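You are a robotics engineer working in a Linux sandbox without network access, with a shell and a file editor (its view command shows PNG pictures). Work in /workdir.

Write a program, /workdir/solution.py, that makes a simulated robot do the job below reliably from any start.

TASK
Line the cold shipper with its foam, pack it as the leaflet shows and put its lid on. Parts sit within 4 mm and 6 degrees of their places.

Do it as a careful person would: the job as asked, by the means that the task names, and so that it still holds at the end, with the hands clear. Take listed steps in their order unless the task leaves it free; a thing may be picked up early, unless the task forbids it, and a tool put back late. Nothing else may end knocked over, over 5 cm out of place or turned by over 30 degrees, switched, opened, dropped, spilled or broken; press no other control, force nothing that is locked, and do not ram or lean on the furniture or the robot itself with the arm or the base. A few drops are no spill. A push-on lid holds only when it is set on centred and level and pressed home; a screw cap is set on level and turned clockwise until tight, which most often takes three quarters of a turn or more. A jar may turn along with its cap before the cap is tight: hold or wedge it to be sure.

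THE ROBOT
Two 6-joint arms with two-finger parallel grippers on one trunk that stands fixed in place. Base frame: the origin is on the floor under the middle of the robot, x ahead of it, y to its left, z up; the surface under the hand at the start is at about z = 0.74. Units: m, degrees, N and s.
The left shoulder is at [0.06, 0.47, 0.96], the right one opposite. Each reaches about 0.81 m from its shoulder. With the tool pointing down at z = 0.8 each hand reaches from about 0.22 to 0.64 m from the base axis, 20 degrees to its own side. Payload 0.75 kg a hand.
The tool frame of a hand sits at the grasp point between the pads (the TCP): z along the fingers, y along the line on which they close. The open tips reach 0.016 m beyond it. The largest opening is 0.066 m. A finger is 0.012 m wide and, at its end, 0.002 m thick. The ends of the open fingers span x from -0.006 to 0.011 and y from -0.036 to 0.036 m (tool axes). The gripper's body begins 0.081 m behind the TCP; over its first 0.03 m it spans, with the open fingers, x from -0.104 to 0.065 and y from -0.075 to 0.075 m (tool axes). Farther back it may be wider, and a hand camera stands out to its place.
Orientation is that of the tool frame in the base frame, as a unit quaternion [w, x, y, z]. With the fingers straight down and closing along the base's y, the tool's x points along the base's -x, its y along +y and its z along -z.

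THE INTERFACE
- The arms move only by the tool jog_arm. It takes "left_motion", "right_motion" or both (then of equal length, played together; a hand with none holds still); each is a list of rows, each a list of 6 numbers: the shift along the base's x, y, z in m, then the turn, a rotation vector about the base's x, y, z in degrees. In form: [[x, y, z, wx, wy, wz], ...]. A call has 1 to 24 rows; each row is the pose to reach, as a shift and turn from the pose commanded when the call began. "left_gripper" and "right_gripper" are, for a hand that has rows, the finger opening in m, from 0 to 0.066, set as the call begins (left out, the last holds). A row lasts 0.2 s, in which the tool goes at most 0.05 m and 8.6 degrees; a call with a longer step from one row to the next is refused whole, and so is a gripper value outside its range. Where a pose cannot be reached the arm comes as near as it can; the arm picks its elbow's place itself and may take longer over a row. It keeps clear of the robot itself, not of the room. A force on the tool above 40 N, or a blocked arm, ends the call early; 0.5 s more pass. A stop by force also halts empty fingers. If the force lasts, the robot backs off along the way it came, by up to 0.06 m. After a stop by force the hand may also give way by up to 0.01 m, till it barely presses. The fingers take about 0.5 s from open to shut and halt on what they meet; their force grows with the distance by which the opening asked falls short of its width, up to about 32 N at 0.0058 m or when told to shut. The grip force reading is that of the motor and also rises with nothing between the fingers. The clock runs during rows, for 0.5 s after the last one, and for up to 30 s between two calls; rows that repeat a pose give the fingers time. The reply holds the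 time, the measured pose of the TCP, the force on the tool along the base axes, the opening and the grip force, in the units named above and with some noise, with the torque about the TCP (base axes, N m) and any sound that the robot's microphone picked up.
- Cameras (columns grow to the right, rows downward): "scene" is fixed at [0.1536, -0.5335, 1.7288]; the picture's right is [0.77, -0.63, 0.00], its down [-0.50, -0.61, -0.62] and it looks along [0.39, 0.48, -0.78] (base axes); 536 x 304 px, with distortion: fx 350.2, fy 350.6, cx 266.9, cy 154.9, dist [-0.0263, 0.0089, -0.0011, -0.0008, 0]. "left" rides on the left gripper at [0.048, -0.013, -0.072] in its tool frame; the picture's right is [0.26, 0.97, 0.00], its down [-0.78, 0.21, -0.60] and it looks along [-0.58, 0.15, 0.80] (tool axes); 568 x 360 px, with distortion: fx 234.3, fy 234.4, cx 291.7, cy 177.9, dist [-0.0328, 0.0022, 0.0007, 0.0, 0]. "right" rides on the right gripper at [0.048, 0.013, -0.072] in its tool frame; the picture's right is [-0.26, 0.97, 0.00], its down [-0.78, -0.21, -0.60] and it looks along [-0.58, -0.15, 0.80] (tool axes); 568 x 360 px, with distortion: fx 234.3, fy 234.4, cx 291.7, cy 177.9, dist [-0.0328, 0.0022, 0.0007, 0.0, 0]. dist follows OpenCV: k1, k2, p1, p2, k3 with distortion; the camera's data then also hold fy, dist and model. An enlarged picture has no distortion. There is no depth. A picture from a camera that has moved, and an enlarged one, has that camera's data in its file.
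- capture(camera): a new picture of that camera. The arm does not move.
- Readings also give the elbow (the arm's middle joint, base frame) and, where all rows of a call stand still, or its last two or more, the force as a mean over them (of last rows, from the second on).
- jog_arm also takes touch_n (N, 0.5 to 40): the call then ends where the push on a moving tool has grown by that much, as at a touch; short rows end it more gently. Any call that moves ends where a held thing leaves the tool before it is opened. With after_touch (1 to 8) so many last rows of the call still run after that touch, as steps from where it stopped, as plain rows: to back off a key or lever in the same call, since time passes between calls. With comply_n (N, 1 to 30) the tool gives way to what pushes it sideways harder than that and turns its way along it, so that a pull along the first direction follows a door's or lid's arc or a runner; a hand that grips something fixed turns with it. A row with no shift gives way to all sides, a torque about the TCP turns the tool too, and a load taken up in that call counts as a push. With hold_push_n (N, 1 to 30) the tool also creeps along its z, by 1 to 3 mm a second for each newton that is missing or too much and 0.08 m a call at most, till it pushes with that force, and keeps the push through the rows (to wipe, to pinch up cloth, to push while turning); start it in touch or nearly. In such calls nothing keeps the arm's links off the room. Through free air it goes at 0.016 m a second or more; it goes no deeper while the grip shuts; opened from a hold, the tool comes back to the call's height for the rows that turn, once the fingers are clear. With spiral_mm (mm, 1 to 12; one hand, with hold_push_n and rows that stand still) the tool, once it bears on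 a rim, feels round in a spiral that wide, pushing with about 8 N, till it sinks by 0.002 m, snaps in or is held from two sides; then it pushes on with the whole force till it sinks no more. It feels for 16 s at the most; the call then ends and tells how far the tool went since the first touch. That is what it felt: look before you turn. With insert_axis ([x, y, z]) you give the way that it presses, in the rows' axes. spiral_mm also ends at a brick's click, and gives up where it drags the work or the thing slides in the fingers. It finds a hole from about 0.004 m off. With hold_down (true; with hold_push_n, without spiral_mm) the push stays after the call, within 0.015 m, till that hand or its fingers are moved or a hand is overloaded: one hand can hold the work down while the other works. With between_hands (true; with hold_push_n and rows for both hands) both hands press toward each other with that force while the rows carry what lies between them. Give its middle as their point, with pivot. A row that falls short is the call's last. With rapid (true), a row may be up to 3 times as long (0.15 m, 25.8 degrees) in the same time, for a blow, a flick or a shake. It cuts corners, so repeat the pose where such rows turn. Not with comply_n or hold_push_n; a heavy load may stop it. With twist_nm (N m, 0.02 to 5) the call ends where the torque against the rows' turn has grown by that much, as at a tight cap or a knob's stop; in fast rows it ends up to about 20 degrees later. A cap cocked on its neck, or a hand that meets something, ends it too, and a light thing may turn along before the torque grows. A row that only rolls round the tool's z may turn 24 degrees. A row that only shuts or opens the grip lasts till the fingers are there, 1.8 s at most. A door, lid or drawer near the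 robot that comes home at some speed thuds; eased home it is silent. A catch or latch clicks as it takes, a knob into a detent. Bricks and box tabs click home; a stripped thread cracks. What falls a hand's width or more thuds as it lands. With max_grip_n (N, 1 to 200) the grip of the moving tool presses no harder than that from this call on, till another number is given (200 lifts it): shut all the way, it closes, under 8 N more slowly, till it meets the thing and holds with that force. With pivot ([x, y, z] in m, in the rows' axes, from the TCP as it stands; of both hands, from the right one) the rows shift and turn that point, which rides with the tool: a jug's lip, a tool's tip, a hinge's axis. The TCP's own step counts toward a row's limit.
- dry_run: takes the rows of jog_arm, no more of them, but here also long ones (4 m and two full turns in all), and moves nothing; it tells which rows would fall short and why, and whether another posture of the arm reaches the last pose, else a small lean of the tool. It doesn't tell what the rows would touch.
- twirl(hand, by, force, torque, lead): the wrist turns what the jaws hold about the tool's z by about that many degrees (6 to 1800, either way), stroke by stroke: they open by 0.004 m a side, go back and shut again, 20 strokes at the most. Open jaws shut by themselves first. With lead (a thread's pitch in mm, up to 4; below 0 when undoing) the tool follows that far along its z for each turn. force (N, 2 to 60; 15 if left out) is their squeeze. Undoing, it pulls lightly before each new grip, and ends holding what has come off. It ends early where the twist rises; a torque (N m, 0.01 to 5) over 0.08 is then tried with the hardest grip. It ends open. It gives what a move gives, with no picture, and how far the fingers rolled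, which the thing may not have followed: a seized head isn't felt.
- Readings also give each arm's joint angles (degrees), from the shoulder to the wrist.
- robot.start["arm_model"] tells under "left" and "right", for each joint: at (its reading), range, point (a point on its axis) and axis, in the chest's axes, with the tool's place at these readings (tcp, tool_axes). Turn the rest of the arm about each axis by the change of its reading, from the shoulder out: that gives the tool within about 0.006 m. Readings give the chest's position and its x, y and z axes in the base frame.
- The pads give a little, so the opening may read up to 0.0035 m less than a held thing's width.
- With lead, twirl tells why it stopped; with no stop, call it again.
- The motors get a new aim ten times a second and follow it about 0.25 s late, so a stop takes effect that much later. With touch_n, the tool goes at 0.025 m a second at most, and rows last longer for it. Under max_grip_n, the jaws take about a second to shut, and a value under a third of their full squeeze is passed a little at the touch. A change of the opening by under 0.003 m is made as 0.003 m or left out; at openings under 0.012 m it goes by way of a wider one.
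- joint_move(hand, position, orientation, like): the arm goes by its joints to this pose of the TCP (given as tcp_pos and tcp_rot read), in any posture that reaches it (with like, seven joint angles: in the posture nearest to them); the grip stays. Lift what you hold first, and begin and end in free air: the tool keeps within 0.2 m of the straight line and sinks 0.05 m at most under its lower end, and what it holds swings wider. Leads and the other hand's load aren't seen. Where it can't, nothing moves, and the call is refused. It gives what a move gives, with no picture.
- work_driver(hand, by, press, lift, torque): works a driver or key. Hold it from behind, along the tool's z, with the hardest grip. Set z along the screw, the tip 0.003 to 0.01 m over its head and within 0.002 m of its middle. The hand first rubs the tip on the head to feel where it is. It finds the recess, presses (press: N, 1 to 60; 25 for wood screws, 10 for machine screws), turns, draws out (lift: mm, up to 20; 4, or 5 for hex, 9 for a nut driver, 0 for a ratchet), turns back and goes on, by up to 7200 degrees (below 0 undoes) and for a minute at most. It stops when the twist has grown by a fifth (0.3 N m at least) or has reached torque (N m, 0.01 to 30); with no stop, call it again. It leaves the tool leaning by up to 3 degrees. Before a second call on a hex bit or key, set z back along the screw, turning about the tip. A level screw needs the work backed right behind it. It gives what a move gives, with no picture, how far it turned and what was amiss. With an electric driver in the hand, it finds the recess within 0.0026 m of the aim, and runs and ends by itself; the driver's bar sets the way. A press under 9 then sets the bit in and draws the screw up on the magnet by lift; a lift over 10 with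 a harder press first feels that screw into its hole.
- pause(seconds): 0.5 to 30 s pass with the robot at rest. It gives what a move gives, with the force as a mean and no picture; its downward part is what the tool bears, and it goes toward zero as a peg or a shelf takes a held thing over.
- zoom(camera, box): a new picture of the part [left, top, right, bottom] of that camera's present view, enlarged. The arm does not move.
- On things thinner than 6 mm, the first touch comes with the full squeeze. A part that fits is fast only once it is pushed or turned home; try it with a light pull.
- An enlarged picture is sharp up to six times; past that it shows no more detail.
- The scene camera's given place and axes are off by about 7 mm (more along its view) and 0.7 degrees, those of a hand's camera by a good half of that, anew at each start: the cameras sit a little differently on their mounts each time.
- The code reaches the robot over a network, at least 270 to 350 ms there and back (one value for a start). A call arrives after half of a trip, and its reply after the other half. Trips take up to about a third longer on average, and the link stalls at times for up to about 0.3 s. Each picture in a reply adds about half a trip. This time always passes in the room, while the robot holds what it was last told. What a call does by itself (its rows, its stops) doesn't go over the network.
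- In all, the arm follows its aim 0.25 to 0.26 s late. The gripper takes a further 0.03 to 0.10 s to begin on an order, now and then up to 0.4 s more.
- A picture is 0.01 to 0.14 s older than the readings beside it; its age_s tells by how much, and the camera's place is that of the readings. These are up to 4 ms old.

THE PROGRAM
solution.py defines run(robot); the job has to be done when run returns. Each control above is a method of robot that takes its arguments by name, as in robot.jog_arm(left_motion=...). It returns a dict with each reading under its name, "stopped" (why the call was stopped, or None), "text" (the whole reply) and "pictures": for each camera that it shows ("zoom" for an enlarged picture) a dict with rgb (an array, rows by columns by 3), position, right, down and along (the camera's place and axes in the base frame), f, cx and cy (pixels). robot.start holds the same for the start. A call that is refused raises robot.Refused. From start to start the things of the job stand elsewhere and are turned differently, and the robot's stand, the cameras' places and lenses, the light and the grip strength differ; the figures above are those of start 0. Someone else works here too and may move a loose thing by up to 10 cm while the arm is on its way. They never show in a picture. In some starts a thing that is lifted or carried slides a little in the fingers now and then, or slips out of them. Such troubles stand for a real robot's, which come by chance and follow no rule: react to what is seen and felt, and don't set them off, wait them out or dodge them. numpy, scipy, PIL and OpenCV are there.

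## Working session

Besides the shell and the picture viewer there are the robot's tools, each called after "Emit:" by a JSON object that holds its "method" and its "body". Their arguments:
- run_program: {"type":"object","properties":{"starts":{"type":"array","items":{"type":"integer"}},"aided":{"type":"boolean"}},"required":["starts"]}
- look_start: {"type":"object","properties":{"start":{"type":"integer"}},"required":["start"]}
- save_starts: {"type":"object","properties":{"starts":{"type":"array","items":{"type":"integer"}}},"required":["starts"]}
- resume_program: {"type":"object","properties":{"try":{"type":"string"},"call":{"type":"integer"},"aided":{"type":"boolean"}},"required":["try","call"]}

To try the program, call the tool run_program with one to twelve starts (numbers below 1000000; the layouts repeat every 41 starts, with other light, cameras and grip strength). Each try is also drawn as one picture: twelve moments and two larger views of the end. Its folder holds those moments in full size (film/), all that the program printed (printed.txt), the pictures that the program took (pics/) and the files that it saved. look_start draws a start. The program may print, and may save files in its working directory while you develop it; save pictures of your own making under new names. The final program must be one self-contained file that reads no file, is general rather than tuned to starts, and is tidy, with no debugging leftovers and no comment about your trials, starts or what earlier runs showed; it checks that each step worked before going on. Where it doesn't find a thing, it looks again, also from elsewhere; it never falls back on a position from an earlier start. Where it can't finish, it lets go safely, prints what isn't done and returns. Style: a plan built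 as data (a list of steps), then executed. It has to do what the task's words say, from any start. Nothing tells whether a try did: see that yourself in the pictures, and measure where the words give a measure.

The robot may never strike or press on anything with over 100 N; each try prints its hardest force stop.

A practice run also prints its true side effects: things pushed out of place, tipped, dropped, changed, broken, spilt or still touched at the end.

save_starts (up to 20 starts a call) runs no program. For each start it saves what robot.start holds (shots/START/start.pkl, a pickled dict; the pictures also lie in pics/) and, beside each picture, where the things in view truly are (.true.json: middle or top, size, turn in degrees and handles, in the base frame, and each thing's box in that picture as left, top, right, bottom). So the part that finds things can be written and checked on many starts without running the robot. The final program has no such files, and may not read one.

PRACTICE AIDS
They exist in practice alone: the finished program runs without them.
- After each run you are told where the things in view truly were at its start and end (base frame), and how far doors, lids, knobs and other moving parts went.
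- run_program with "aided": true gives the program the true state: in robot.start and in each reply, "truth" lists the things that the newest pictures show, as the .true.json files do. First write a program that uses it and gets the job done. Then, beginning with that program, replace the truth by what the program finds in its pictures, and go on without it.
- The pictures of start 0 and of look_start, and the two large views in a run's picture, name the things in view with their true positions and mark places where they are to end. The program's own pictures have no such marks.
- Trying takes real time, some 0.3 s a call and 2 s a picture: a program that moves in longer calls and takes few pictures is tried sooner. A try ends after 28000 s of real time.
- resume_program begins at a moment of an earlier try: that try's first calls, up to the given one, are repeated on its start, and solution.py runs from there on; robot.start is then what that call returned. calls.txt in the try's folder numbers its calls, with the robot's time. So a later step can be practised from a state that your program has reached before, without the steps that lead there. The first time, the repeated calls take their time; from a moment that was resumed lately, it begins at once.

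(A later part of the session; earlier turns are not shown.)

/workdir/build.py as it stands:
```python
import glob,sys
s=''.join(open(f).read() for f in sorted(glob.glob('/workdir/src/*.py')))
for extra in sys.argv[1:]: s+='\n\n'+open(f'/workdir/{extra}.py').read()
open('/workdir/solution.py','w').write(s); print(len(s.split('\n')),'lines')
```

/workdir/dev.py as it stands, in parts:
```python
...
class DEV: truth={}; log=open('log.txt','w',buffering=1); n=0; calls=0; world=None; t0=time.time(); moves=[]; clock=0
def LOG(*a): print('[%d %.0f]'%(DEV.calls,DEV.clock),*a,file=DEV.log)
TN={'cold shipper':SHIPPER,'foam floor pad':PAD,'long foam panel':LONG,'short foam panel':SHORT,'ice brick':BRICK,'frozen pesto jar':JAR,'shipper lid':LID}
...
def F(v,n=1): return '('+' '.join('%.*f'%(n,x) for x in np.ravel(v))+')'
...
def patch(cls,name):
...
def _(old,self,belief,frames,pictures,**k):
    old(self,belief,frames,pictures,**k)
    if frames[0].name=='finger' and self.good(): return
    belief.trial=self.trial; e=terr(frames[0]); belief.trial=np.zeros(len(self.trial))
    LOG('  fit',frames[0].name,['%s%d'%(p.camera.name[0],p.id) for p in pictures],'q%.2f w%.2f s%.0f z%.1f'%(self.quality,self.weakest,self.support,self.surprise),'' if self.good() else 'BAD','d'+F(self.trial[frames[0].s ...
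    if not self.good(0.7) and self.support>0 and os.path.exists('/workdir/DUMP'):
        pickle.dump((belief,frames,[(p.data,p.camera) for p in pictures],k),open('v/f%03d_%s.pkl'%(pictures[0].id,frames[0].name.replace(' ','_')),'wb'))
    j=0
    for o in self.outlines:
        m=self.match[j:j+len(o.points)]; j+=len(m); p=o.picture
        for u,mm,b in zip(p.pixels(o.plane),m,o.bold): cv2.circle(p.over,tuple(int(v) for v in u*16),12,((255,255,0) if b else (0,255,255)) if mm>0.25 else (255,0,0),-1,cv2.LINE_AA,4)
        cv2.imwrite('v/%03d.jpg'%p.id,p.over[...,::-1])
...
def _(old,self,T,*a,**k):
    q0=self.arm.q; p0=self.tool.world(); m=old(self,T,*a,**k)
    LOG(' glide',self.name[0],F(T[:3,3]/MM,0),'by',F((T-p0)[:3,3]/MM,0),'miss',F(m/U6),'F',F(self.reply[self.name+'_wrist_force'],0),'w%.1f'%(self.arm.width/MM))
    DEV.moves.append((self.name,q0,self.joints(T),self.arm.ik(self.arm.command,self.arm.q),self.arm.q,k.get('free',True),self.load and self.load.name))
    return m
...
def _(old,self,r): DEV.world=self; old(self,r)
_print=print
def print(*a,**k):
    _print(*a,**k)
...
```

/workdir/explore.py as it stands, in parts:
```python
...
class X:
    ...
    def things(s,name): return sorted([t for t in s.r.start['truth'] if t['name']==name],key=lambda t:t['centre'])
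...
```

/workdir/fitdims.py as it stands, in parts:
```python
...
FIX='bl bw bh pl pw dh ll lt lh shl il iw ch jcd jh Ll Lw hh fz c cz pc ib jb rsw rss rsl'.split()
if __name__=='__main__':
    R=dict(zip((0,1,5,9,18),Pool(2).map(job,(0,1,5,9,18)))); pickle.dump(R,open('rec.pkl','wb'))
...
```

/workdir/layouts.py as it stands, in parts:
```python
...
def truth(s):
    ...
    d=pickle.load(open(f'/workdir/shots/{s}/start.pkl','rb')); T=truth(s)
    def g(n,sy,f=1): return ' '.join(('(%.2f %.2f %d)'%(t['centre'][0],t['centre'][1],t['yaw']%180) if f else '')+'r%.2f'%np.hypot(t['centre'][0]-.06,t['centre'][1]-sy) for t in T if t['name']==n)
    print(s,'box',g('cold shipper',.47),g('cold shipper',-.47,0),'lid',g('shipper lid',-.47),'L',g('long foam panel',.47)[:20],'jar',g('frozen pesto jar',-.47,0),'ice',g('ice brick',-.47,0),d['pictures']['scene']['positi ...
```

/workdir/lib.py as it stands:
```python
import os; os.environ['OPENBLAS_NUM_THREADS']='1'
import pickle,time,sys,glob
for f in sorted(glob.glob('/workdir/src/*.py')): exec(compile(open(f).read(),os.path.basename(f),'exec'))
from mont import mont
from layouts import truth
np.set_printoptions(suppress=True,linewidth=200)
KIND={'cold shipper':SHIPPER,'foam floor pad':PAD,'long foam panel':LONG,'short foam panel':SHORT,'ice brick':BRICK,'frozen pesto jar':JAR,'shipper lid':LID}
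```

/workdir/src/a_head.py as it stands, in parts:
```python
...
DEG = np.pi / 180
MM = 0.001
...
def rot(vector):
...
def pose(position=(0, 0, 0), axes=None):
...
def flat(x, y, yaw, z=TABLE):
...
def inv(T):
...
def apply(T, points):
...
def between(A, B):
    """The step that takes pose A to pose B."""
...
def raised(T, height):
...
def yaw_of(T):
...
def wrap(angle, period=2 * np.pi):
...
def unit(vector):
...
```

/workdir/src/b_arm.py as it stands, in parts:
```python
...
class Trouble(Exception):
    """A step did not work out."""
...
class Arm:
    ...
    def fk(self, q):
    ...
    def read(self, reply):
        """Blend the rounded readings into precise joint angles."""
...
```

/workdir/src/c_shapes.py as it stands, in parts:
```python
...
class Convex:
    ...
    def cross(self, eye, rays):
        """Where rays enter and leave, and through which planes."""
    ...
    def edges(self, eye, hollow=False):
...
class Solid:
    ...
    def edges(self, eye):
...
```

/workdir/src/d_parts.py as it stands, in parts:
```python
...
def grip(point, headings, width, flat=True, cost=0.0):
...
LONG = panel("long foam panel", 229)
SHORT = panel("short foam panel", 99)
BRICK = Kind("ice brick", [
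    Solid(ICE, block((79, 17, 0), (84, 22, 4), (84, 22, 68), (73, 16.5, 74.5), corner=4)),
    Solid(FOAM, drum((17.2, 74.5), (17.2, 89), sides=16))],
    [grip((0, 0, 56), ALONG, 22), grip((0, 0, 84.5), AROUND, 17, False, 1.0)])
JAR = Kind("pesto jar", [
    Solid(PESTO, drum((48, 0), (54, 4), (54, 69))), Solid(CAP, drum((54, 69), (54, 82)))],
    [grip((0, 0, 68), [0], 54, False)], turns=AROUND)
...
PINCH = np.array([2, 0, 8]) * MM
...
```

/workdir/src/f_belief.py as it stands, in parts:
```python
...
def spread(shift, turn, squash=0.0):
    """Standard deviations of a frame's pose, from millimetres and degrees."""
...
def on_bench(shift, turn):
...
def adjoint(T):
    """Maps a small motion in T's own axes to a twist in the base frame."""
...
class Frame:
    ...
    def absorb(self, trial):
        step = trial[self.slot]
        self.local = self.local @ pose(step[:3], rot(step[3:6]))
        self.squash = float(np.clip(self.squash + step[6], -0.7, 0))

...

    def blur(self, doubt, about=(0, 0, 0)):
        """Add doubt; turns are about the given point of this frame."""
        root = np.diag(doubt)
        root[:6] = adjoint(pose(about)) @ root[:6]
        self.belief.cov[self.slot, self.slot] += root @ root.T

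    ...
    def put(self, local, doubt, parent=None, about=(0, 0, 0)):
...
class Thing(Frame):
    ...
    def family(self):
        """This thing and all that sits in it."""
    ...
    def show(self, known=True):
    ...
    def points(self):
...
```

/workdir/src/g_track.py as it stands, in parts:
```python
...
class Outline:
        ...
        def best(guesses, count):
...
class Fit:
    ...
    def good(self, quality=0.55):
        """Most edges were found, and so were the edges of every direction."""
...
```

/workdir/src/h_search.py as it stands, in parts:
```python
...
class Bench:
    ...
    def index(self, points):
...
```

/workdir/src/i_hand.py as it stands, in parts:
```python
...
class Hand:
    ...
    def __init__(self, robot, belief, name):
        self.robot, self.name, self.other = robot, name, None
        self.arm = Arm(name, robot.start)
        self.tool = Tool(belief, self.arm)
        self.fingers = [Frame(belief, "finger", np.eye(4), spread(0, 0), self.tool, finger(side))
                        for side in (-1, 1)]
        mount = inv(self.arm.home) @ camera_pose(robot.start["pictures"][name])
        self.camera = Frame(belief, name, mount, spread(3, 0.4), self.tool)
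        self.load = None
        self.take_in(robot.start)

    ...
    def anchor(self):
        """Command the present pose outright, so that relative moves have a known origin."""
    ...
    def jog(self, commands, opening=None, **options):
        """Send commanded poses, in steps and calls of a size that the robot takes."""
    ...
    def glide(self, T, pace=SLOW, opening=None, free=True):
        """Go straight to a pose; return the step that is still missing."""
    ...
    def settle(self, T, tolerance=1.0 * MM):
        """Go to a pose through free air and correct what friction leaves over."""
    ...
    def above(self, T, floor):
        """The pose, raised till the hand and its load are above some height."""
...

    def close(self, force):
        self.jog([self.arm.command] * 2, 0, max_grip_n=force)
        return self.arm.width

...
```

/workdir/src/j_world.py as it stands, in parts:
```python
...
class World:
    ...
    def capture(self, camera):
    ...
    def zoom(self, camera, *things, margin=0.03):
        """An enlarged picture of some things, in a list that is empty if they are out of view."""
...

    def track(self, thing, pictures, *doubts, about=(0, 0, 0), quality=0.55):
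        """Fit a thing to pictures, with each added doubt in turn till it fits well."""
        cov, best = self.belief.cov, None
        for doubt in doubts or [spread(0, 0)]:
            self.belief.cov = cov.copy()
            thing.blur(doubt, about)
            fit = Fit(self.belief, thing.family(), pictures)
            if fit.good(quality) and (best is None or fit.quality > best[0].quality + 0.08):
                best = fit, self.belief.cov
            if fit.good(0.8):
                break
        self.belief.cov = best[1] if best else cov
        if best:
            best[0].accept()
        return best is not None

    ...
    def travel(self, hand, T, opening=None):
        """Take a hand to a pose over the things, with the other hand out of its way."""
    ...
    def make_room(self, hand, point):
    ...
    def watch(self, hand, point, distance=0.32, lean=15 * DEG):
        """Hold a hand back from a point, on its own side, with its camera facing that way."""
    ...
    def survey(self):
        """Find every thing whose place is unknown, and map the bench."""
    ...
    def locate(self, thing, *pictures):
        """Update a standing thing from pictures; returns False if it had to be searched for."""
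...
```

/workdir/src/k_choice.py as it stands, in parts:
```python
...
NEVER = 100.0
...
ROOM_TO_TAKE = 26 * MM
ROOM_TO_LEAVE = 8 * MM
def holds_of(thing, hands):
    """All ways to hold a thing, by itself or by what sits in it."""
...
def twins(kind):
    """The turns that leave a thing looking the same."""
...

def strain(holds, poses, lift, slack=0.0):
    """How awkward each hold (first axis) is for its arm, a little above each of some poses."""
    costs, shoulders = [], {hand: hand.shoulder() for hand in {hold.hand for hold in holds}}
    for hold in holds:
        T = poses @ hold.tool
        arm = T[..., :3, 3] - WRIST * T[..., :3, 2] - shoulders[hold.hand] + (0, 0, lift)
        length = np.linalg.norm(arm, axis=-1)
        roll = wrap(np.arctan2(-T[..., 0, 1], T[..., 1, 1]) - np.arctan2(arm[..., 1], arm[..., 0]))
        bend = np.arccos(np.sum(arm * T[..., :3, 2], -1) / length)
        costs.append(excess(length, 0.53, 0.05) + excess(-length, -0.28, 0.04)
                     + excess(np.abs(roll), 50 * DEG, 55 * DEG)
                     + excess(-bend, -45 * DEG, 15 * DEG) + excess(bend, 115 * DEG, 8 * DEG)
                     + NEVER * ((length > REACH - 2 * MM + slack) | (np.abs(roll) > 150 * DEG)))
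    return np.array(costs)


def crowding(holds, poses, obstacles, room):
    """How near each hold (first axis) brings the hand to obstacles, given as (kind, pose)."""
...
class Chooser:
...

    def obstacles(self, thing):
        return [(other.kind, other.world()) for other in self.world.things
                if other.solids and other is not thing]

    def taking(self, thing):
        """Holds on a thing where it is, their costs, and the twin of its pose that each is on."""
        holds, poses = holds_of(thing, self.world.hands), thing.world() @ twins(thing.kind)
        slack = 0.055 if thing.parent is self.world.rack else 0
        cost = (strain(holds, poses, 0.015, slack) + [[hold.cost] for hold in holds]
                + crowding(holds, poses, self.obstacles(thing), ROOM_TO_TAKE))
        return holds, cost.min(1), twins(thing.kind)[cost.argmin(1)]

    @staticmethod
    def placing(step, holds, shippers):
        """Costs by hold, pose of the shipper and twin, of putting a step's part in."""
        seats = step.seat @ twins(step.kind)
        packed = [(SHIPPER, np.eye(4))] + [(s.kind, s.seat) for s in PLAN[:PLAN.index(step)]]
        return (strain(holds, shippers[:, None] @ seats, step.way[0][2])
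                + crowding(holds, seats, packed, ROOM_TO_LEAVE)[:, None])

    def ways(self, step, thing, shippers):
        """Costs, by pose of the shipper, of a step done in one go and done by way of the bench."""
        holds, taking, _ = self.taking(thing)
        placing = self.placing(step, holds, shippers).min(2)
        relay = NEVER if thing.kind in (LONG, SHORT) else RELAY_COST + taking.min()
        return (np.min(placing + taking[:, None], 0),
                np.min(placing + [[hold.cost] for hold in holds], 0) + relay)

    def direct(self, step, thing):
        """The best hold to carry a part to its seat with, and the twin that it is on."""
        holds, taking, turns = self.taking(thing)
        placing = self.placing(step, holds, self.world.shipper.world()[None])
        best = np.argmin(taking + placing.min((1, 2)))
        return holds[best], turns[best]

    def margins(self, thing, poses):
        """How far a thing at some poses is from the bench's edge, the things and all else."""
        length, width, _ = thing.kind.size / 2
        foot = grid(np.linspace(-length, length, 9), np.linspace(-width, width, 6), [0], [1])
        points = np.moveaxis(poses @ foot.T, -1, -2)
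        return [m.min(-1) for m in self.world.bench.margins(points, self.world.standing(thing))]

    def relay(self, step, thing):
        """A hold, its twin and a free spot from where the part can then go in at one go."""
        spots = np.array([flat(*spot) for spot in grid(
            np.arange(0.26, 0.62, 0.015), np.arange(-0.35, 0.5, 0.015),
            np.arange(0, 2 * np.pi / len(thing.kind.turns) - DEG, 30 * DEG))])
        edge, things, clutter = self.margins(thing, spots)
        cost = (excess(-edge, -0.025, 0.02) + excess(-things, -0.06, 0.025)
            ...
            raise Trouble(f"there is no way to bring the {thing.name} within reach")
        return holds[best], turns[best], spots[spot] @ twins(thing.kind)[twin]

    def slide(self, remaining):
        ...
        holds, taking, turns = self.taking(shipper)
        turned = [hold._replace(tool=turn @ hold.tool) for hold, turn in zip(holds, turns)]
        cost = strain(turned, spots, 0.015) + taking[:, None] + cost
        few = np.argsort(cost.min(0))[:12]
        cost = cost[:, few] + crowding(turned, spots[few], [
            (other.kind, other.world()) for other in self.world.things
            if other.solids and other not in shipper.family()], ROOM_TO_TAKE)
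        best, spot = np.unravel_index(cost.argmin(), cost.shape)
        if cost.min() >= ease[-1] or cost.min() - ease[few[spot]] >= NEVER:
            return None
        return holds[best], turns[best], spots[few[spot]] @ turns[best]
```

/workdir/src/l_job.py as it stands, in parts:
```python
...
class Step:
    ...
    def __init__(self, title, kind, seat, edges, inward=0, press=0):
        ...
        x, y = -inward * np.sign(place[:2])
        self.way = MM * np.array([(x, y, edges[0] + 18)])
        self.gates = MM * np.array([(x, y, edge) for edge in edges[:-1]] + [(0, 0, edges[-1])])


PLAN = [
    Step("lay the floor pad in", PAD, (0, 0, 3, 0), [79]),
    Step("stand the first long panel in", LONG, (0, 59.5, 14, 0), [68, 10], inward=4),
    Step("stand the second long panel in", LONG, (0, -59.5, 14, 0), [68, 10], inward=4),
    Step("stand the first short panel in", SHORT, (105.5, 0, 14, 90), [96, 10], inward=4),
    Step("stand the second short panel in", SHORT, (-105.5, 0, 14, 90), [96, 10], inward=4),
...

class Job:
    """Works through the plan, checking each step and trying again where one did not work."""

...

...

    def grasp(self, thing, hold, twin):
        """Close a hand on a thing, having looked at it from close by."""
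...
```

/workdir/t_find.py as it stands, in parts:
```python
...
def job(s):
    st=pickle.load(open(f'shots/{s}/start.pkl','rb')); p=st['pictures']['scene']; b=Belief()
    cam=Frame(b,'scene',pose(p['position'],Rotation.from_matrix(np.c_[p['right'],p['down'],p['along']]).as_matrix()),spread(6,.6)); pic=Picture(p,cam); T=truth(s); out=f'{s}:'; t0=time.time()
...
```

```bash
cd /workdir
python3 - <<'E'
s=open('src/k_choice.py').read()
a=s.index('    def taking(self'); b=s.index('    @staticmethod\n    def placing')
s=s[:a]+'''    def taking(self, thing):
        """Holds on a thing where it is, each turned to its best side, and their costs."""
        holds = holds_of(thing, self.world.hands)
        turns = np.eye(4)[None] if thing is self.world.shipper else twins(thing.kind)
        poses, slack = thing.world() @ turns, 0.055 if thing.parent is self.world.rack else 0
        cost = (strain(holds, poses, 0.015, slack) + [[hold.cost] for hold in holds]
                + crowding(holds, poses, self.obstacles([thing]), ROOM_TO_TAKE))
        turned = zip(holds, turns[cost.argmin(1)])
        return [hold._replace(tool=turn @ hold.tool) for hold, turn in turned], cost.min(1)

'''+s[b:]
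s=s.replace('''    def obstacles(self, thing):
        return [(other.kind, other.world()) for other in self.world.things
                if other.solids and other is not thing]''','''    def obstacles(self, without):
        return [(thing.kind, thing.world()) for thing in self.world.things
                if thing.solids and thing not in without]''')
s=s.replace('holds, taking, _ = self','holds, taking = self').replace('holds, taking, turns = self','holds, taking = self')
a=s.index('    def direct(self'); b=s.index('    def margins(self')
s=s[:a]+'''    def direct(self, step, thing):
        """The best hold to carry a part to its seat with."""
        holds, taking = self.taking(thing)
        placing = self.placing(step, holds, self.world.shipper.world()[None])
        return holds[np.argmin(taking + placing.min((1, 2)))]

    def seat(self, step, hold):
        """The seat of a step, turned the way that suits a hold best."""
        cost = self.placing(step, [hold], self.world.shipper.world()[None], slack=6 * MM)[0, 0]
        if cost.min() >= NEVER:
            raise Trouble("the shipper is out of reach")
        return step.seat @ twins(step.kind)[cost.argmin()]

'''+s[b:]
s=s.replace('def placing(step, holds, shippers):','def placing(step, holds, shippers, slack=0.0):').replace('step.way[0][2])','step.gates[0, 2] + 0.01, slack)')
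s=s.replace('A hold, its twin and a','A hold and a').replace('holds[best], turns[best], spots[spot] @','holds[best], spots[spot] @').replace('holds[best], turns[best], spots[few[spot]] @ turns[best]','holds[best], spots[few[spot]]')
s=s.replace("        turned = [hold._replace(tool=turn @ hold.tool) for hold, turn in zip(holds, turns)]\n","").replace('strain(turned,','strain(holds,')
s=s.replace('''        cost = cost[:, few] + crowding(turned, spots[few], [
            (other.kind, other.world()) for other in self.world.things
            if other.solids and other not in shipper.family()], ROOM_TO_TAKE)
''','''        others = self.obstacles(shipper.family())
        cost = cost[:, few] + crowding(holds, spots[few], others, ROOM_TO_TAKE)
''')
open('src/k_choice.py','w').write(s)

s=open('src/f_belief.py').read()
s=s.replace('''    def blur(self, doubt, about=(0, 0, 0)):
        """Add doubt; turns are about the given point of this frame."""''','''    def blur(self, doubt, about=np.eye(4)):
        """Add doubt, along and about the axes of a pose that is given in this frame."""''').replace('adjoint(pose(about))','adjoint(about)').replace('about=(0, 0, 0)','about=np.eye(4)')
s=s.replace("        self.squash = float(np.clip(self.squash + step[6], -0.7, 0))","        self.squash = round(np.clip(self.squash + step[6], -0.7, 0), 4)")
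open('src/f_belief.py','w').write(s)
s=open('src/j_world.py').read()
s=s.replace('about=(0, 0, 0)','about=np.eye(4)')
open('src/j_world.py','w').write(s)
s=open('src/i_hand.py').read()
s=s.replace("        self.load = None\n","        self.load = self.hold = None\n")
s=s[:s.index('    def close(self')]+'''    def pinch(self):
        """The pose of the place between the fingertips, in the frame of the load."""
        return inv(self.load.local) @ pose(PINCH)

    def close(self, thing, hold, force):
        """Grip a thing; the fingers centre it and turn its faces flat against themselves."""
        local = inv(self.tool.world()) @ thing.world()
        self.jog([self.arm.command] * 2, 0, max_grip_n=force)
        soft = thing.kind.soft_axis is not None or len(thing.family()) > 1
        least = 0.3 * hold.grip.width if soft else hold.grip.width - 5 * MM
        if not max(least, 0.8 * MM) < self.arm.width < hold.grip.width + 3 * MM:
            raise Trouble(f"the fingers did not close on the {thing.name}")
        face, up = (local @ hold.tool)[:3, 1], local[:3, 2]
        turn = np.cross(face, (0, 1, 0)) if hold.grip.flat else np.cross(up, unit(up * (1, 0, 1)))
        point = apply(local @ hold.tool, PINCH)
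        local = pose(point * (1, 0, 1), rot(turn)) @ pose(-point) @ local
        self.load, self.hold, thing.local = thing, hold, local
        squashed = thing.kind.soft_axis is not None
        thing.put(local, spread((1, 0.4, 1.2), (1, 1.5, 1), 0.08 * squashed), self.tool, self.pinch())
        thing.squash = squashed * min(self.arm.width / hold.grip.width - 1, 0)

    def open(self, opening):
        """Stop pressing and open the fingers."""
        self.jog([self.arm.fk(self.arm.q + self.arm.lag.mean(0))] * 3, opening)
        self.load = self.hold = None
'''
open('src/i_hand.py','w').write(s)

s=open('src/l_job.py').read()
s=s.replace("        self.way = MM * np.array([(x, y, edges[0] + 18)])\n","")
s=s[:s.index('    def grasp(self')]+'''    def grasp(self, thing, hold):
        """Close a hand on a thing, having looked at it from close by."""
        world, hand, host = self.world, hold.hand, thing.parent or thing

        def aim(height=0.0):
            return raised(thing.world() @ hold.tool, height)

        def look():
            before = aim()
            found = world.locate(host, world.capture(hand.camera))
            if not found or np.linalg.norm(between(before, aim())[:3]) > 0.025:
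                raise Trouble(f"the {thing.name} has been moved")

        depth = thing.points()[:, 2].max() - apply(aim(), hand.OUTLINE)[:, 2].min()
        world.travel(hand, aim(depth + 0.03), hold.grip.width + ROOM_TO_TAKE)
        look()
        hand.settle(aim(depth + 6 * MM), 1.5 * MM)
        if hand.glide(aim(), free=False)[2] < -6 * MM:
            raise Trouble(f"the fingers did not get down around the {thing.name}")
        look()
        if np.linalg.norm(between(hand.tool.world(), aim())[:3]) > 2.5 * MM:
            hand.glide(aim(), free=False)
        hand.close(thing, hold, 15 if thing is world.shipper else 200)

    def lift(self, thing, hold):
        self.grasp(thing, hold)
        hold.hand.glide(raised(hold.hand.tool.world(), 0.025))

    def check_load(self, hand, *pictures):
        """See how the load sits in the fingers; it may have slid."""
        if not self.world.track(hand.load, pictures, SETTLING, SLIDING, about=hand.pinch()):
            print(f"cannot see the {hand.load.name} in the hand")

    def release(self, hand, host=None):
        """Let go of the load where it is, in the shipper or on the bench, and rise clear of it."""
        thing = hand.load
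        T = thing.world()
        hand.open(hand.hold.grip.width + (ROOM_TO_LEAVE if host else ROOM_TO_TAKE))
        if host:
            thing.put(inv(host.world()) @ T, spread(1.5, 1.5), host)
        else:
            thing.put(flat(*T[:2, 3], yaw_of(T)), on_bench(3, 2))
        hand.glide(hand.above(hand.tool.world(), (host or thing).points()[:, 2].max() + 0.025))
        self.world.locate(host or thing, *self.pictures(hand, host or thing))

    def pictures(self, hand, *things):
        """What a hand's own camera shows, and what the other hand sees of some things."""
        return [self.world.capture(hand.camera), *self.world.zoom(hand.other.camera, *things)]

    def slide(self, hold, spot):
        hand, shipper = hold.hand, self.world.shipper
        self.grasp(shipper, hold)
        self.world.make_room(hand, spot[:3, 3])
        hand.glide(raised(spot @ inv(shipper.local), 1 * MM), free=False)
        self.release(hand)

    def set_down(self, hand, spot):
        thing = hand.load
        self.world.travel(hand, raised(spot @ inv(thing.local), 0.02))
        self.check_load(hand, self.world.capture(hand.camera))
        hand.glide(raised(spot @ inv(thing.local), -4 * MM), hand.CREEP, free=False)
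        self.release(hand)

    def insert(self, hand, step):
        """Lower the load into its seat past each edge, looking and feeling on the way."""
        world, thing, shipper = self.world, hand.load, self.world.shipper
        seat = self.chooser.seat(step, hand.hold)

        def aim(gate, height):
            return raised(shipper.world() @ pose(gate) @ seat @ inv(thing.local), height)

        def look():
            pictures = self.pictures(hand, shipper, thing)
            if not world.locate(shipper, *pictures):
                raise Trouble("the shipper has been moved")
            self.check_load(hand, *pictures)

        world.watch(hand.other, (shipper.world() @ seat)[:3, 3])
        world.travel(hand, aim(step.gates[0], 0.02))
        for gate in step.gates:
            look()
            hand.settle(aim(gate, 6 * MM))
            look()
            hand.settle(aim(gate, 4 * MM))
            if hand.glide(aim(gate, -min(0.016, gate[2])), hand.CREEP, free=False)[2] < -5 * MM:
                raise Trouble(f"the {thing.name} caught on an edge")
            if gate[2] > 0.04:
                hand.glide(aim(gate, 0.025 - gate[2]), free=False)
        hand.glide(aim((0, 0, 0), -6 * MM - 2 * MM * step.press), free=False)
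        self.release(hand, shipper)

    def misfit(self, step, thing):
        """How far a part is from its seat, in metres and radians."""
        local = inv(self.world.shipper.world()) @ thing.world() @ pose(thing.kind.size * (0, 0, 0.5))
        seat = step.seat @ pose(thing.kind.size * (0, 0, 0.5))
        turn = wrap(yaw_of(local) - yaw_of(seat), np.pi) * (thing.kind is not JAR)
        return np.linalg.norm((local - seat)[:3, 3]), np.hypot(turn, np.arccos(min(local[2, 2], 1)))

    def seated(self, step, thing):
        shift, turn = self.misfit(step, thing)
        return shift < 3.2 * MM and turn < 4.5 * DEG

    def advance(self, remaining):
        """Do the next thing that brings the first of the remaining steps nearer."""
        step, thing = remaining[0]
        direct, relayed = np.ravel(self.chooser.ways(step, thing, self.world.shipper.world()[None]))
        if not self.slid or min(direct, relayed) >= NEVER:
            self.slid = True
            if slide := self.chooser.slide(remaining):
                return self.slide(*slide)
        if direct < min(relayed, NEVER):
            hold = self.chooser.direct(step, thing)
            self.lift(thing, hold)
            self.insert(hold.hand, step)
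        elif relayed < NEVER:
            hold, spot = self.chooser.relay(step, thing)
            self.lift(thing, hold)
            self.set_down(hold.hand, spot)
        else:
            raise Trouble(f"no hand can bring the {thing.name} to its seat")

    def work(self):
        for hand in self.world.hands:
            hand.anchor()
        self.world.survey()
        self.slid = False
        for step in PLAN:
            remaining = self.remaining()
            thing = remaining[0][1]
            for _ in range(4):
                self.advance(remaining)
                if thing.parent is self.world.shipper:
                    print(step.title, self.misfit(step, thing))
                    self.done[step] = thing
                    break
            else:
                raise Trouble("gave up")


def run(robot):
    Job(robot).work()
'''
s=s.replace('''class Job:''','''SETTLING = spread((0.5, 0.1, 0.5), (0.3, 0.7, 0.3))
SLIDING = spread((5, 0.5, 6), (1.5, 8, 1.5))


class Job:''')
open('src/l_job.py','w').write(s)

s=open('dev.py').read()
s=s.replace("if frames[0].name=='finger' and self.good(): return","if frames[0].name=='finger' and self.good() or not self.support: return")
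s=s.replace("_print=print\n",'''def rel(world,th):
    """estimated and true pose of a thing in the shipper's frame"""
    B=world.shipper.world(); L=inv(B)@th.world()@pose((0,0,th.kind.size[2]/2)); c=(B@L)[:3,3]
    b=[t for t in DEV.truth if t['name']=='cold shipper' and 'centre' in t]; ts=[t for t in DEV.truth if TN.get(t['name']) is th.kind and 'centre' in t]
    s='est'+F(L[:3,3]/MM)+' yaw %.1f tilt %.1f'%(wrap(yaw_of(L),np.pi/2)/DEG,np.arccos(min(1,L[2,2]))/DEG)
    if b and ts:
        b=b[0]; t=min(ts,key=lambda t:np.linalg.norm(c-t['centre'])); y=yaw_of(B)+wrap(b['yaw']*DEG-yaw_of(B),np.pi)
        s+=' true'+F(apply(inv(flat(*b['centre'][:2],y)),t['centre'])/MM)+' yaw %.0f tilt %s'%(wrap(t['yaw']-b['yaw'],90),t.get('tilt'))
    return s
@patch(Job,'check_load')
def _(old,self,hand,*p):
    r=old(self,hand,*p); LOG('REL',rel(self.world,hand.load)); return r
@patch(Job,'release')
def _(old,self,hand,host=None):
    th=hand.load; r=old(self,hand,host)
    if host: LOG('PLACED',th.name,rel(self.world,th))
    return r
@patch(Job,'grasp')
def _(old,self,thing,hold):
    T=thing.world()@hold.tool
    LOG('GRASP',thing.name,hold.hand.name,F(T[:3,3],3),'head %.0f lean %.0f w%.0f'%(np.arctan2(-T[0,1],T[1,1])/DEG,np.arccos(-T[2,2])/DEG,hold.grip.width/MM)); return old(self,thing,hold)
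_print=print
''')
s=s.replace("self.load and self.load.name))","self.load and self.load.name,self.reply[self.name+'_wrist_force']+self.reply[self.name+'_wrist_torque']))")
open('dev.py','w').write(s)
E
python3 build.py dev
```

```text
1769 lines
```

```bash
cd /workdir
cat > t_plan.py <<'E'
from lib import *
from multiprocessing import Pool
class R: Refused=KeyError
def build(s):
    r=R(); r.start=pickle.load(open(f'shots/{s}/start.pkl','rb')); j=Job(r); w=j.world; T=truth(s)
    free=list(w.things)
    for t in T:
        k=KIND.get(t['name'])
        if k and k not in (LONG,SHORT):
            th=next(x for x in free if x.kind is k); free.remove(th); th.put(flat(*t['centre'][:2],(t['yaw']+90*(k is BRICK))*DEG),on_bench(1,1)); th.show()
    far=max(t['centre'] for t in T if t['name']=='long foam panel'); w.rack.put(flat(far[0]-.055,far[1],-np.pi/2),on_bench(1,1)); w.rack.show()
    c=w.bench.cells; top=(c[:,0]>far[0]-0.34)&(c[:,1]<far[1]+0.15); lf=[t for t in T if t['name']=='cold shipper leaflet']
    cl=(np.abs(c[:,0]-lf[0]['centre'][0])<.1)&(np.abs(c[:,1]-lf[0]['centre'][1])<.22) if lf else top&False
    w.bench.bare.flat[:]=top&~cl; w.bench.covered.flat[:]=cl
    return j
def P(T): return '(%.2f %.2f %d)'%(*T[:2,3],yaw_of(T)/DEG)
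def H(h): return h.hand.name[0].upper()+'%d'%round(np.arccos(-h.tool[2,2])/DEG)
def job(s):
    j=build(s); w=j.world; c=j.chooser; t0=time.time(); o=f'{s}: '+P(w.shipper.world())
    if not all(t.solids for t in w.things): return o+' missing'
    try:
        if sl:=c.slide(j.remaining()): w.shipper.local=sl[1]; o+=H(sl[0])+P(sl[1])
        o+=' %.0fs'%(time.time()-t0)
        for step in PLAN:
            th=j.remaining()[0][1]; d,r=np.ravel(c.ways(step,th,w.shipper.world()[None])); o+=' |'
            if r<d:
                h,sp=c.relay(step,th); th.local=sp; o+=H(h)+'>'; d,r=np.ravel(c.ways(step,th,w.shipper.world()[None]))
            h=c.direct(step,th); o+=H(h)+' %.0f'%d+'!'*int(r<d); th.put(c.seat(step,h),spread(1,1),w.shipper); j.done[step]=th
    except Trouble as e: o+=str(e)
    return o+' %.0fs'%(time.time()-t0)
if __name__=='__main__':
  for o in Pool(2).map(job,[int(a) for a in sys.argv[1:]] or range(30),1): print(o)
E
python3 t_plan.py
```

```text
0: (0.44 0.05 -7)L10(0.38 0.09 -97) 2s |L10 3 |L0 1 |L0 2 |L10 3 |L0 1 |R0>L20 3 |R10>L20 4 |R0>R20 6! |R0>L20 6! |R40 110 6s
1: (0.42 0.10 56)L0(0.33 0.07 86) 2s |L10 3 |L0 1 |L0 1 |L0 1 |L10 3 |R40 5 |R0 4 |R40>L0 3 |R50>L0 2 |R20 1 4s
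2: (0.48 0.08 -43)L10(0.32 0.06 -88) 2s |L10 4 |L0 1 |L0 1 |L10 3 |L0 1 |R0 3 |R30 4 |R0 3 |R30>L0 3 |R20 1 4s
3: (0.41 0.14 164)L0(0.38 0.14 179) 2s |L10 4 |L0 1 |L0 1 |L0 1 |L0 2 |L20 3 |R0>L10 1 |R0>L0 2 |R0>L0 2 |R20>L30 1 5s
4: (0.47 0.15 -110)L0(0.41 0.15 -110) 2s |L10 3 |L0 1 |L0 2 |L0 1 |L0 1 |R20>L20 2 |R0>L20 2 |R0>L0 3 |R0>L0 3 |R50 108 6s
5: (0.54 0.05 1)L20(0.43 0.14 -89) 2s |L10 3 |L0 3 |L0 6 |L10 3 |L0 1 |L30 4 |R0>L20 4 |R0>L20 6! |R0>L20 6! |R20>R50 4! 5s
6: (0.47 0.11 146)L10(0.34 0.10 86) 2s |L10 3 |L0 1 |L0 1 |L0 1 |L0 2 |R0>L20 4 |R0>L20 2 |R40>L0 3 |R0>R10 5! |R30 1 6s
7: (0.51 -0.01 -98)R20(0.39 -0.01 -22) 2s |L20 4 |L10 2 |L20 4 |L0>R40 218! |L0 1 |R20 3 |R20 2 |R10 5 |R0 3 |R10 2 4s
8: (0.42 0.01 -109)L0(0.36 -0.00 -109) 2s |L10 4 |L20 4 |L0 1 |L30 5 |L0 1 |R0 2 |R30 3 |R0 2 |R10 5 |R10 0 3s
9: (0.43 0.05 3)L0(0.36 0.04 3) 1s |L10 3 |L0 1 |L10 3 |L20 3 |L0 1 |R30 4 |R0 3 |R40>L0 2 |R0 3 |R20 1 3s
10: (0.41 0.05 -62)L0(0.33 0.05 -91) 2s |L10 4 |L0 1 |L0 1 |L20 4 |L0 1 |R0 2 |R30 4 |R0 3 |R0>R20 6! |R20 1 4s
11: (0.58 0.09 87)L20(0.49 0.10 117) 2s |L20 4 |L0 2 |L20 4 |L0 1 |L0>R40 216! |R10>L0 2 |R0>L30 4 |L0 4 |L20 7 |R10>L50 4! 6s
12: (0.57 0.10 29)L20(0.37 0.11 89) 2s |L10 3 |L0 1 |L0 3 |L0 1 |L0 2 |R10>L20 4 |R0>L20 3 |R0>L10 4 |R0>L10 4 |R40 2 6s
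13: (0.52 0.01 57)R0(0.34 0.03 87) 3s |L10 4 |L0 1 |L10 2 |L0 1 |L30 6 |R30 3 |R0 2 |R0>R20 6! |R0 2 |R20 0 5s
14: (0.46 0.08 -106)L0(0.40 0.11 -106) 2s |L10 3 |L0 2 |L0 2 |L10 2 |L0 1 |L30 4 |R0>L20 3 |R0>L10 5 |R0>L10 5! |R40 2 5s
15: (0.51 -0.04 12)R20(0.36 0.06 72) 3s |L10 3 |L0 1 |L0 2 |L0 1 |L10 3 |L20 4 |R0 3 |R0>L20 6! |R10 4 |R20 2 4s
16: (0.46 0.01 25)L0(0.35 -0.00 -4) 2s |L10 4 |L0 1 |L20 4 |L30 5 |L0 1 |R20 2 |R0 2 |R0 3 |R0 2 |R30 2 3s
17: (0.54 0.07 -167)L10(0.42 0.09 -167) 2s |L10 3 |L10 3 |L0 2 |L0 1 |L10 3 |R0>L20 3 |R0>L20 3 |R0>L10 5 |R0>L10 5 |R40 4 6s
18: (0.42 0.12 -26)L0(0.33 0.11 -87) 2s |L10 4 |L0 1 |L0 1 |L0 2 |L0 1 |R0>L20 2 |R0>L20 5 |R0>L10 5 |R0>L10 5 |R30 1 6s
19: (0.55 0.12 -114)L0(0.41 0.18 -24) 2s |L10 4 |L0 1 |L0 2 |L0 3 |L0 1 |L20 3 |R30>L0 2 |L0 2 |L0 2 |R50>L30 1 5s
20: (0.46 0.17 -10)L0(0.35 0.11 19) 2s |L0 4 |L0 1 |L0 1 |L0 1 |L0 1 |L10 2 |L30 4 |R0>L0 2 |R0>L0 2 |R40 2 4s
21: (0.48 0.12 -163)L0(0.42 0.13 -178) 2s |L10 3 |L0 1 |L0 2 |L0 1 |L10 3 |L20 3 |R0>L20 2 |R40>L0 2 |R0>L0 3 |R30>L40 2 5s
22: (0.45 0.03 180)L0(0.35 0.01 180) 1s |L10 3 |L20 4 |L0 1 |L0 1 |L20 4 |R0 2 |R20 4 |R0 2 |R10 5 |R20 1 3s
23: (0.44 0.12 -8) 1s |L10 3 |L0 1 |L10 4 |L30 5 |L0 1 |L30 4 |R0>L0 3 |there is no way to bring the pesto jar within reach 4s
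24: (0.49 0.08 9)L0(0.37 0.08 9) 2s |L10 3 |L0 1 |L0 2 |L10 2 |L0 1 |L30 4 |R0>L20 3 |R0>L10 4 |R0>L10 4 |R30 3 5s
25: (0.46 0.10 87)L0(0.40 0.12 72) 2s |L10 3 |L0 1 |L0 3 |L0 1 |L0 2 |L20 4 |R0>L20 2 |R0>L10 5! |R0>L10 5 |R40 2 5s
26: (0.47 0.09 -9)L10(0.39 0.10 -99) 2s |L10 3 |L0 2 |L0 2 |L10 2 |L0 1 |R0>L20 3 |R0>L20 4 |R0>L10 4 |R0>L10 4 |R40 2 6s
27: (0.44 0.15 51) 2s |L10 3 |L0 1 |L0 4 |L0 1 |L0 1 |L20 4 |L30 4 |R0>L0 3 |R0>L0 3 |R50 4 4s
28: (0.53 0.04 -110)L20(0.41 0.10 175) 2s |L10 3 |L0 2 |L0 3 |L0 1 |L20 4 |R0>L10 3 |R10>L30 4 |L20>L0 2 |R0>L10 4 |R10>L40 3! 6s
29: (0.42 0.16 110) 2s |L10 4 |L0 1 |L0 2 |L0 1 |L10 3 |L10 5 |L30 4 |R0>L0 3 |R0>L0 3 |R20>L40 3 4s
```

Emit:
{"method": "run_program", "body": {"starts": [3,9], "aided": true}}

```text
start 3: the program ran to its end; ended at 54 s after 25 calls; force stops 0; side effects: none; picture: runs/011_start3/film.png
truly, at the start (base frame, m): cold shipper middle [0.411, 0.14, 0.781], turned 164.0 degrees; foam floor pad middle [0.332, 0.392, 0.784], turned -88.0 degrees; long foam panel middle [0.59, 0.38, 0.788], turned -90.0 degrees; short foam panel middle [0.48, 0.444, 0.788], turned -90.0 degrees; ice brick middle [0.348, -0.061, 0.784], turned -97.0 degrees; frozen pesto jar middle [0.407, -0.272, 0.781], turned -75.0 degrees; long foam panel middle [0.535, 0.38, 0.788], turned -90.0 degrees; short foam panel middle [0.48, 0.316, 0.788], turned -90.0 degrees; ice brick middle [0.385, -0.15, 0.784], turned -108.0 degrees; frozen pesto jar middle [0.309, -0.264, 0.781], turned 174.0 degrees; shipper lid middle [0.545, -0.145, 0.768], turned -89.0 degrees
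truly, at the end (base frame, m): cold shipper middle [0.358, 0.131, 0.781], turned 163.0 degrees; foam floor pad middle [0.332, 0.392, 0.784], turned -88.0 degrees; long foam panel middle [0.59, 0.38, 0.788], turned -90.0 degrees; short foam panel middle [0.48, 0.444, 0.788], turned -90.0 degrees; ice brick middle [0.348, -0.061, 0.784], turned -97.0 degrees; frozen pesto jar middle [0.407, -0.272, 0.781], turned -75.0 degrees; long foam panel middle [0.535, 0.38, 0.788], turned -90.0 degrees; short foam panel middle [0.48, 0.316, 0.788], turned -90.0 degrees; ice brick middle [0.385, -0.15, 0.784], turned -108.0 degrees; frozen pesto jar middle [0.309, -0.264, 0.781], turned 174.0 degrees; shipper lid middle [0.545, -0.145, 0.768], turned -89.0 degrees; cold shipper leaflet middle [0.741, 0.067, 0.873], turned -92.0 degrees; frozen sausage stromboli middle [0.475, -0.458, 0.756], turned -87.0 degrees
truly, parts that move: brown pizza box lid flap turns from 90 (shut) to 0 (open) degrees: 0 at the start, 0 to 0 on the way, 0 at the end; brown pizza box left lid wing turns from 90 (shut) to 0 (open) degrees: 0 at the start, 0 to 0 on the way, 0 at the end; brown pizza box lid turns from 90 (shut) to 0 (open) degrees: -0 at the start, -0 to -0 on the way, -0 at the end; brown pizza box back wall turns from 90 (shut) to 0 (open) degrees: -0 at the start, -0 to -0 on the way, -0 at the end; brown pizza box left side turns from 90 (shut) to 0 (open) degrees: 0 at the start, 0 to 0 on the way, 0 at the end; brown pizza box left back ear turns from 90 (shut) to 0 (open) degrees: 0 at the start, 0 to 0 on the way, 0 at the end
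Traceback (most recent call last):
  File "solution.py", line 1765, in run
    try: _run(Spy(robot))
         ~~~~^^^^^^^^^^^^
  File "solution.py", line 1678, in run
    Job(robot).work()
    ~~~~~~~~~~~~~~~^^
  File "solution.py", line 1668, in work
    self.advance(remaining)
    ~~~~~~~~~~~~^^^^^^^^^^^
  File "solution.py", line 1647, in advance
    return self.slide(*slide)
           ~~~~~~~~~~^^^^^^^^
  File "solution.py", line 1589, in slide
    self.grasp(shipper, hold)
    ~~~~~~~~~~^^^^^^^^^^^^^^^
  File "solution.py", line 1707, in <lambda>
    old=getattr(cls,name); setattr(cls,name,lambda self,*a,**k:f(old,self,*a,**k))
                                                               ~^^^^^^^^^^^^^^^^^
  File "solution.py", line 1758, in _
    LOG('GRASP',thing.name,hold.hand.name,F(T[:3,3],3),'head %.0f lean %.0f w%.0f'%(np.arctan2(-T[0,1],T[1,1])/DEG,np.arccos(-T[2,2])/DEG,hold.grip.width/MM)); return old(self,thing,hold)
                                                                                                                                                                       ~~~^^^^^^^^^^^^^^^^^
  File "solution.py", line 1557, in grasp
    look()
    ~~~~^^
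  File "solution.py", line 1549, in look
    raise Trouble(f"the {thing.name} has been moved")
<run_path>.Trouble: the cold shipper has been moved

calls 25 pics 16 clock 53 real 39 cpu 12

start 9: the program ran to its end; ended at 47 s after 24 calls; force stops 0; side effects: none; picture: runs/011_start9/film.png
truly, at the start (base frame, m): cold shipper middle [0.433, 0.05, 0.781], turned 3.0 degrees; foam floor pad middle [0.352, 0.295, 0.784], turned -87.0 degrees; long foam panel middle [0.59, 0.28, 0.788], turned -90.0 degrees; short foam panel middle [0.48, 0.344, 0.788], turned -90.0 degrees; ice brick middle [0.354, -0.142, 0.784], turned -62.0 degrees; frozen pesto jar middle [0.502, -0.107, 0.781], turned -92.0 degrees; long foam panel middle [0.535, 0.28, 0.788], turned -90.0 degrees; short foam panel middle [0.48, 0.216, 0.788], turned -90.0 degrees; ice brick middle [0.477, -0.189, 0.784], turned -117.0 degrees; frozen pesto jar middle [0.291, -0.343, 0.781], turned 85.0 degrees; shipper lid middle [0.508, -0.364, 0.768], turned 172.0 degrees; cold shipper leaflet middle [0.789, 0.031, 0.873], turned -93.0 degrees
truly, at the end (base frame, m): cold shipper middle [0.532, 0.069, 0.781], turned 3.0 degrees; foam floor pad middle [0.352, 0.295, 0.784], turned -87.0 degrees; long foam panel middle [0.59, 0.28, 0.788], turned -90.0 degrees; short foam panel middle [0.48, 0.344, 0.788], turned -90.0 degrees; ice brick middle [0.354, -0.142, 0.784], turned -62.0 degrees; frozen pesto jar middle [0.502, -0.107, 0.781], turned -92.0 degrees; long foam panel middle [0.535, 0.28, 0.788], turned -90.0 degrees; short foam panel middle [0.48, 0.216, 0.788], turned -90.0 degrees; ice brick middle [0.477, -0.189, 0.784], turned -117.0 degrees; frozen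 pesto jar middle [0.291, -0.343, 0.781], turned 85.0 degrees; shipper lid middle [0.508, -0.364, 0.768], turned 172.0 degrees; cold shipper leaflet middle [0.789, 0.031, 0.873], turned -93.0 degrees
truly, parts that move: brown pizza box lid flap turns from 90 (shut) to 0 (open) degrees: 0 at the start, 0 to 0 on the way, 0 at the end; brown pizza box left lid wing turns from 90 (shut) to 0 (open) degrees: 0 at the start, 0 to 0 on the way, 0 at the end; brown pizza box lid turns from 90 (shut) to 0 (open) degrees: -0 at the start, -0 to -0 on the way, -0 at the end; brown pizza box left back ear turns from 90 (shut) to 0 (open) degrees: 0 at the start, 0 to 0 on the way, 0 at the end
Traceback (most recent call last):
  File "solution.py", line 1765, in run
    try: _run(Spy(robot))
         ~~~~^^^^^^^^^^^^
  File "solution.py", line 1678, in run
    Job(robot).work()
    ~~~~~~~~~~~~~~~^^
  File "solution.py", line 1668, in work
    self.advance(remaining)
    ~~~~~~~~~~~~^^^^^^^^^^^
  File "solution.py", line 1647, in advance
    return self.slide(*slide)
           ~~~~~~~~~~^^^^^^^^
  File "solution.py", line 1589, in slide
    self.grasp(shipper, hold)
    ~~~~~~~~~~^^^^^^^^^^^^^^^
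  File "solution.py", line 1707, in <lambda>
    old=getattr(cls,name); setattr(cls,name,lambda self,*a,**k:f(old,self,*a,**k))
                                                               ~^^^^^^^^^^^^^^^^^
  File "solution.py", line 1758, in _
    LOG('GRASP',thing.name,hold.hand.name,F(T[:3,3],3),'head %.0f lean %.0f w%.0f'%(np.arctan2(-T[0,1],T[1,1])/DEG,np.arccos(-T[2,2])/DEG,hold.grip.width/MM)); return old(self,thing,hold)
                                                                                                                                                                       ~~~^^^^^^^^^^^^^^^^^
  File "solution.py", line 1553, in grasp
    look()
    ~~~~^^
  File "solution.py", line 1549, in look
    raise Trouble(f"the {thing.name} has been moved")
<run_path>.Trouble: the cold shipper has been moved

calls 24 pics 17 clock 46 real 33 cpu 9
```

```bash
cd /workdir; for s in 3 9; do sed -n '/GRASP/,/PRINT/p' runs/011_start$s/log.txt | cut -c1-150; done; python3 mont.py m.png 3 0.8 runs/011_start3/v/01{4,5}.jpg runs/011_start9/v/014.jpg
```

```text
[18 41] GRASP cold shipper left (0.429 0.214 0.808) head -16 lean 0 w3
[19 46]  glide l (429 214 874) by (124 -3 -173) miss (2.1 -0.1 1.7 -0.4 -0.1 -0.0) F (-7 5 0) w29.2
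[20 48]  glide l (429 214 868) by (2 -0 -4) miss (-0.1 -0.7 1.6 0.2 -0.1 0.1) F (-0 0 4) w29.2
[21 48]   fit cold shipper ['l14'] q0.70 w0.44 s20 z5.2  d(-5.8 6.2 0.0 -0.0 -0.0 -1.2)  err(53.3 7.8 0.0) yaw -0.3 tilt 0.0/0
[21 48]   fit cold shipper ['l14'] q0.75 w0.50 s21 z2.6  d(23.4 17.3 0.0 -0.0 -0.0 -1.4)  err(22.2 5.2 0.0) yaw -0.6 tilt 0.0/0
[22 50]  glide l (434 206 844) by (-9 -17 -22) miss (-2.0 1.2 -2.3 0.1 0.2 0.2) F (-5 4 2) w29.2
[23 51]  glide l (434 206 844) by (-2 1 -2) miss (0.1 0.0 0.6 -0.1 0.1 0.2) F (6 -4 -0) w29.2
[24 53]  glide l (434 206 808) by (0 0 -35) miss (-0.4 -0.1 0.5 0.0 -0.1 -0.2) F (1 0 3) w29.2
[25 53]   fit cold shipper ['l15'] q0.70 w0.15 s23 z2.3 BAD d(0.7 -2.2 -0.0 -0.0 0.0 1.0)  err(53.5 9.9 0.0) yaw 0.7 tilt 0.0/0
[25 53]   fit cold shipper ['l15'] q0.92 w0.90 s30 z3.8  d(42.7 -1.9 -0.0 0.0 -0.0 1.3)  err(13.2 22.1 0.0) yaw 1.0 tilt 0.0/0
[25 53] PRINT Traceback (most recent call last):
    LOG('GRASP',thing.name,hold.hand.name,F(T[:3,3],3),'head %.0f lean %.0f w%.0f'%(np.arctan2(-T[0,1],T[1,1])/DEG,np.arccos(-T[2,2])/DEG,hold.grip.wi
                                                                                                                                                      
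  File "solution.py", line 1557, in grasp
    look()
    ~~~~^^
  File "solution.py", line 1549, in look
    raise Trouble(f"the {thing.name} has been moved")
<run_path>.Trouble: the cold shipper has been moved

[25 53] PRINT calls 25 pics 16 clock 53 real 39 cpu 12
[19 39] GRASP cold shipper left (0.429 0.120 0.808) head 3 lean 0 w3
[20 44]  glide l (429 120 874) by (125 -83 -172) miss (0.3 1.1 1.7 0.0 -0.0 0.2) F (-7 8 -0) w29.0
[21 46]  glide l (429 120 868) by (0 1 -4) miss (-0.4 0.5 0.2 -0.0 0.0 0.1) F (0 0 3) w29.0
[22 46]   fit cold shipper ['l14'] q0.46 w0.19 s15 z5.2 BAD d(-3.6 5.6 0.0 -0.0 0.0 -0.2)  err(-104.9 -14.3 0.1) yaw -0.4 tilt 0.0/0
[22 46]   fit cold shipper ['l14'] q0.53 w0.28 s16 z1.7 BAD d(-0.9 16.2 -0.0 -0.0 -0.0 -0.8)  err(-102.8 -3.7 0.1) yaw -0.9 tilt 0.0/0
[24 46]   fit cold shipper ['s16'] q0.97 w0.95 s34 z0.3  d(2.3 0.5 0.0 -0.0 -0.0 2.4)  err(-1.7 -1.3 0.0) yaw -0.6 tilt 0.0/0
[24 46] search cold shipper 15 True like 0.93 (0.530 0.068) 2 err(-1.7 -1.3 0.0) yaw -0.6 tilt 0.0/0
[24 46] PRINT Traceback (most recent call last):
    LOG('GRASP',thing.name,hold.hand.name,F(T[:3,3],3),'head %.0f lean %.0f w%.0f'%(np.arctan2(-T[0,1],T[1,1])/DEG,np.arccos(-T[2,2])/DEG,hold.grip.wi
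                                                                                                                                                      
  File "solution.py", line 1553, in grasp
    look()
    ~~~~^^
  File "solution.py", line 1549, in look
    raise Trouble(f"the {thing.name} has been moved")
<run_path>.Trouble: the cold shipper has been moved

[24 46] PRINT calls 24 pics 17 clock 46 real 33 cpu 9
```

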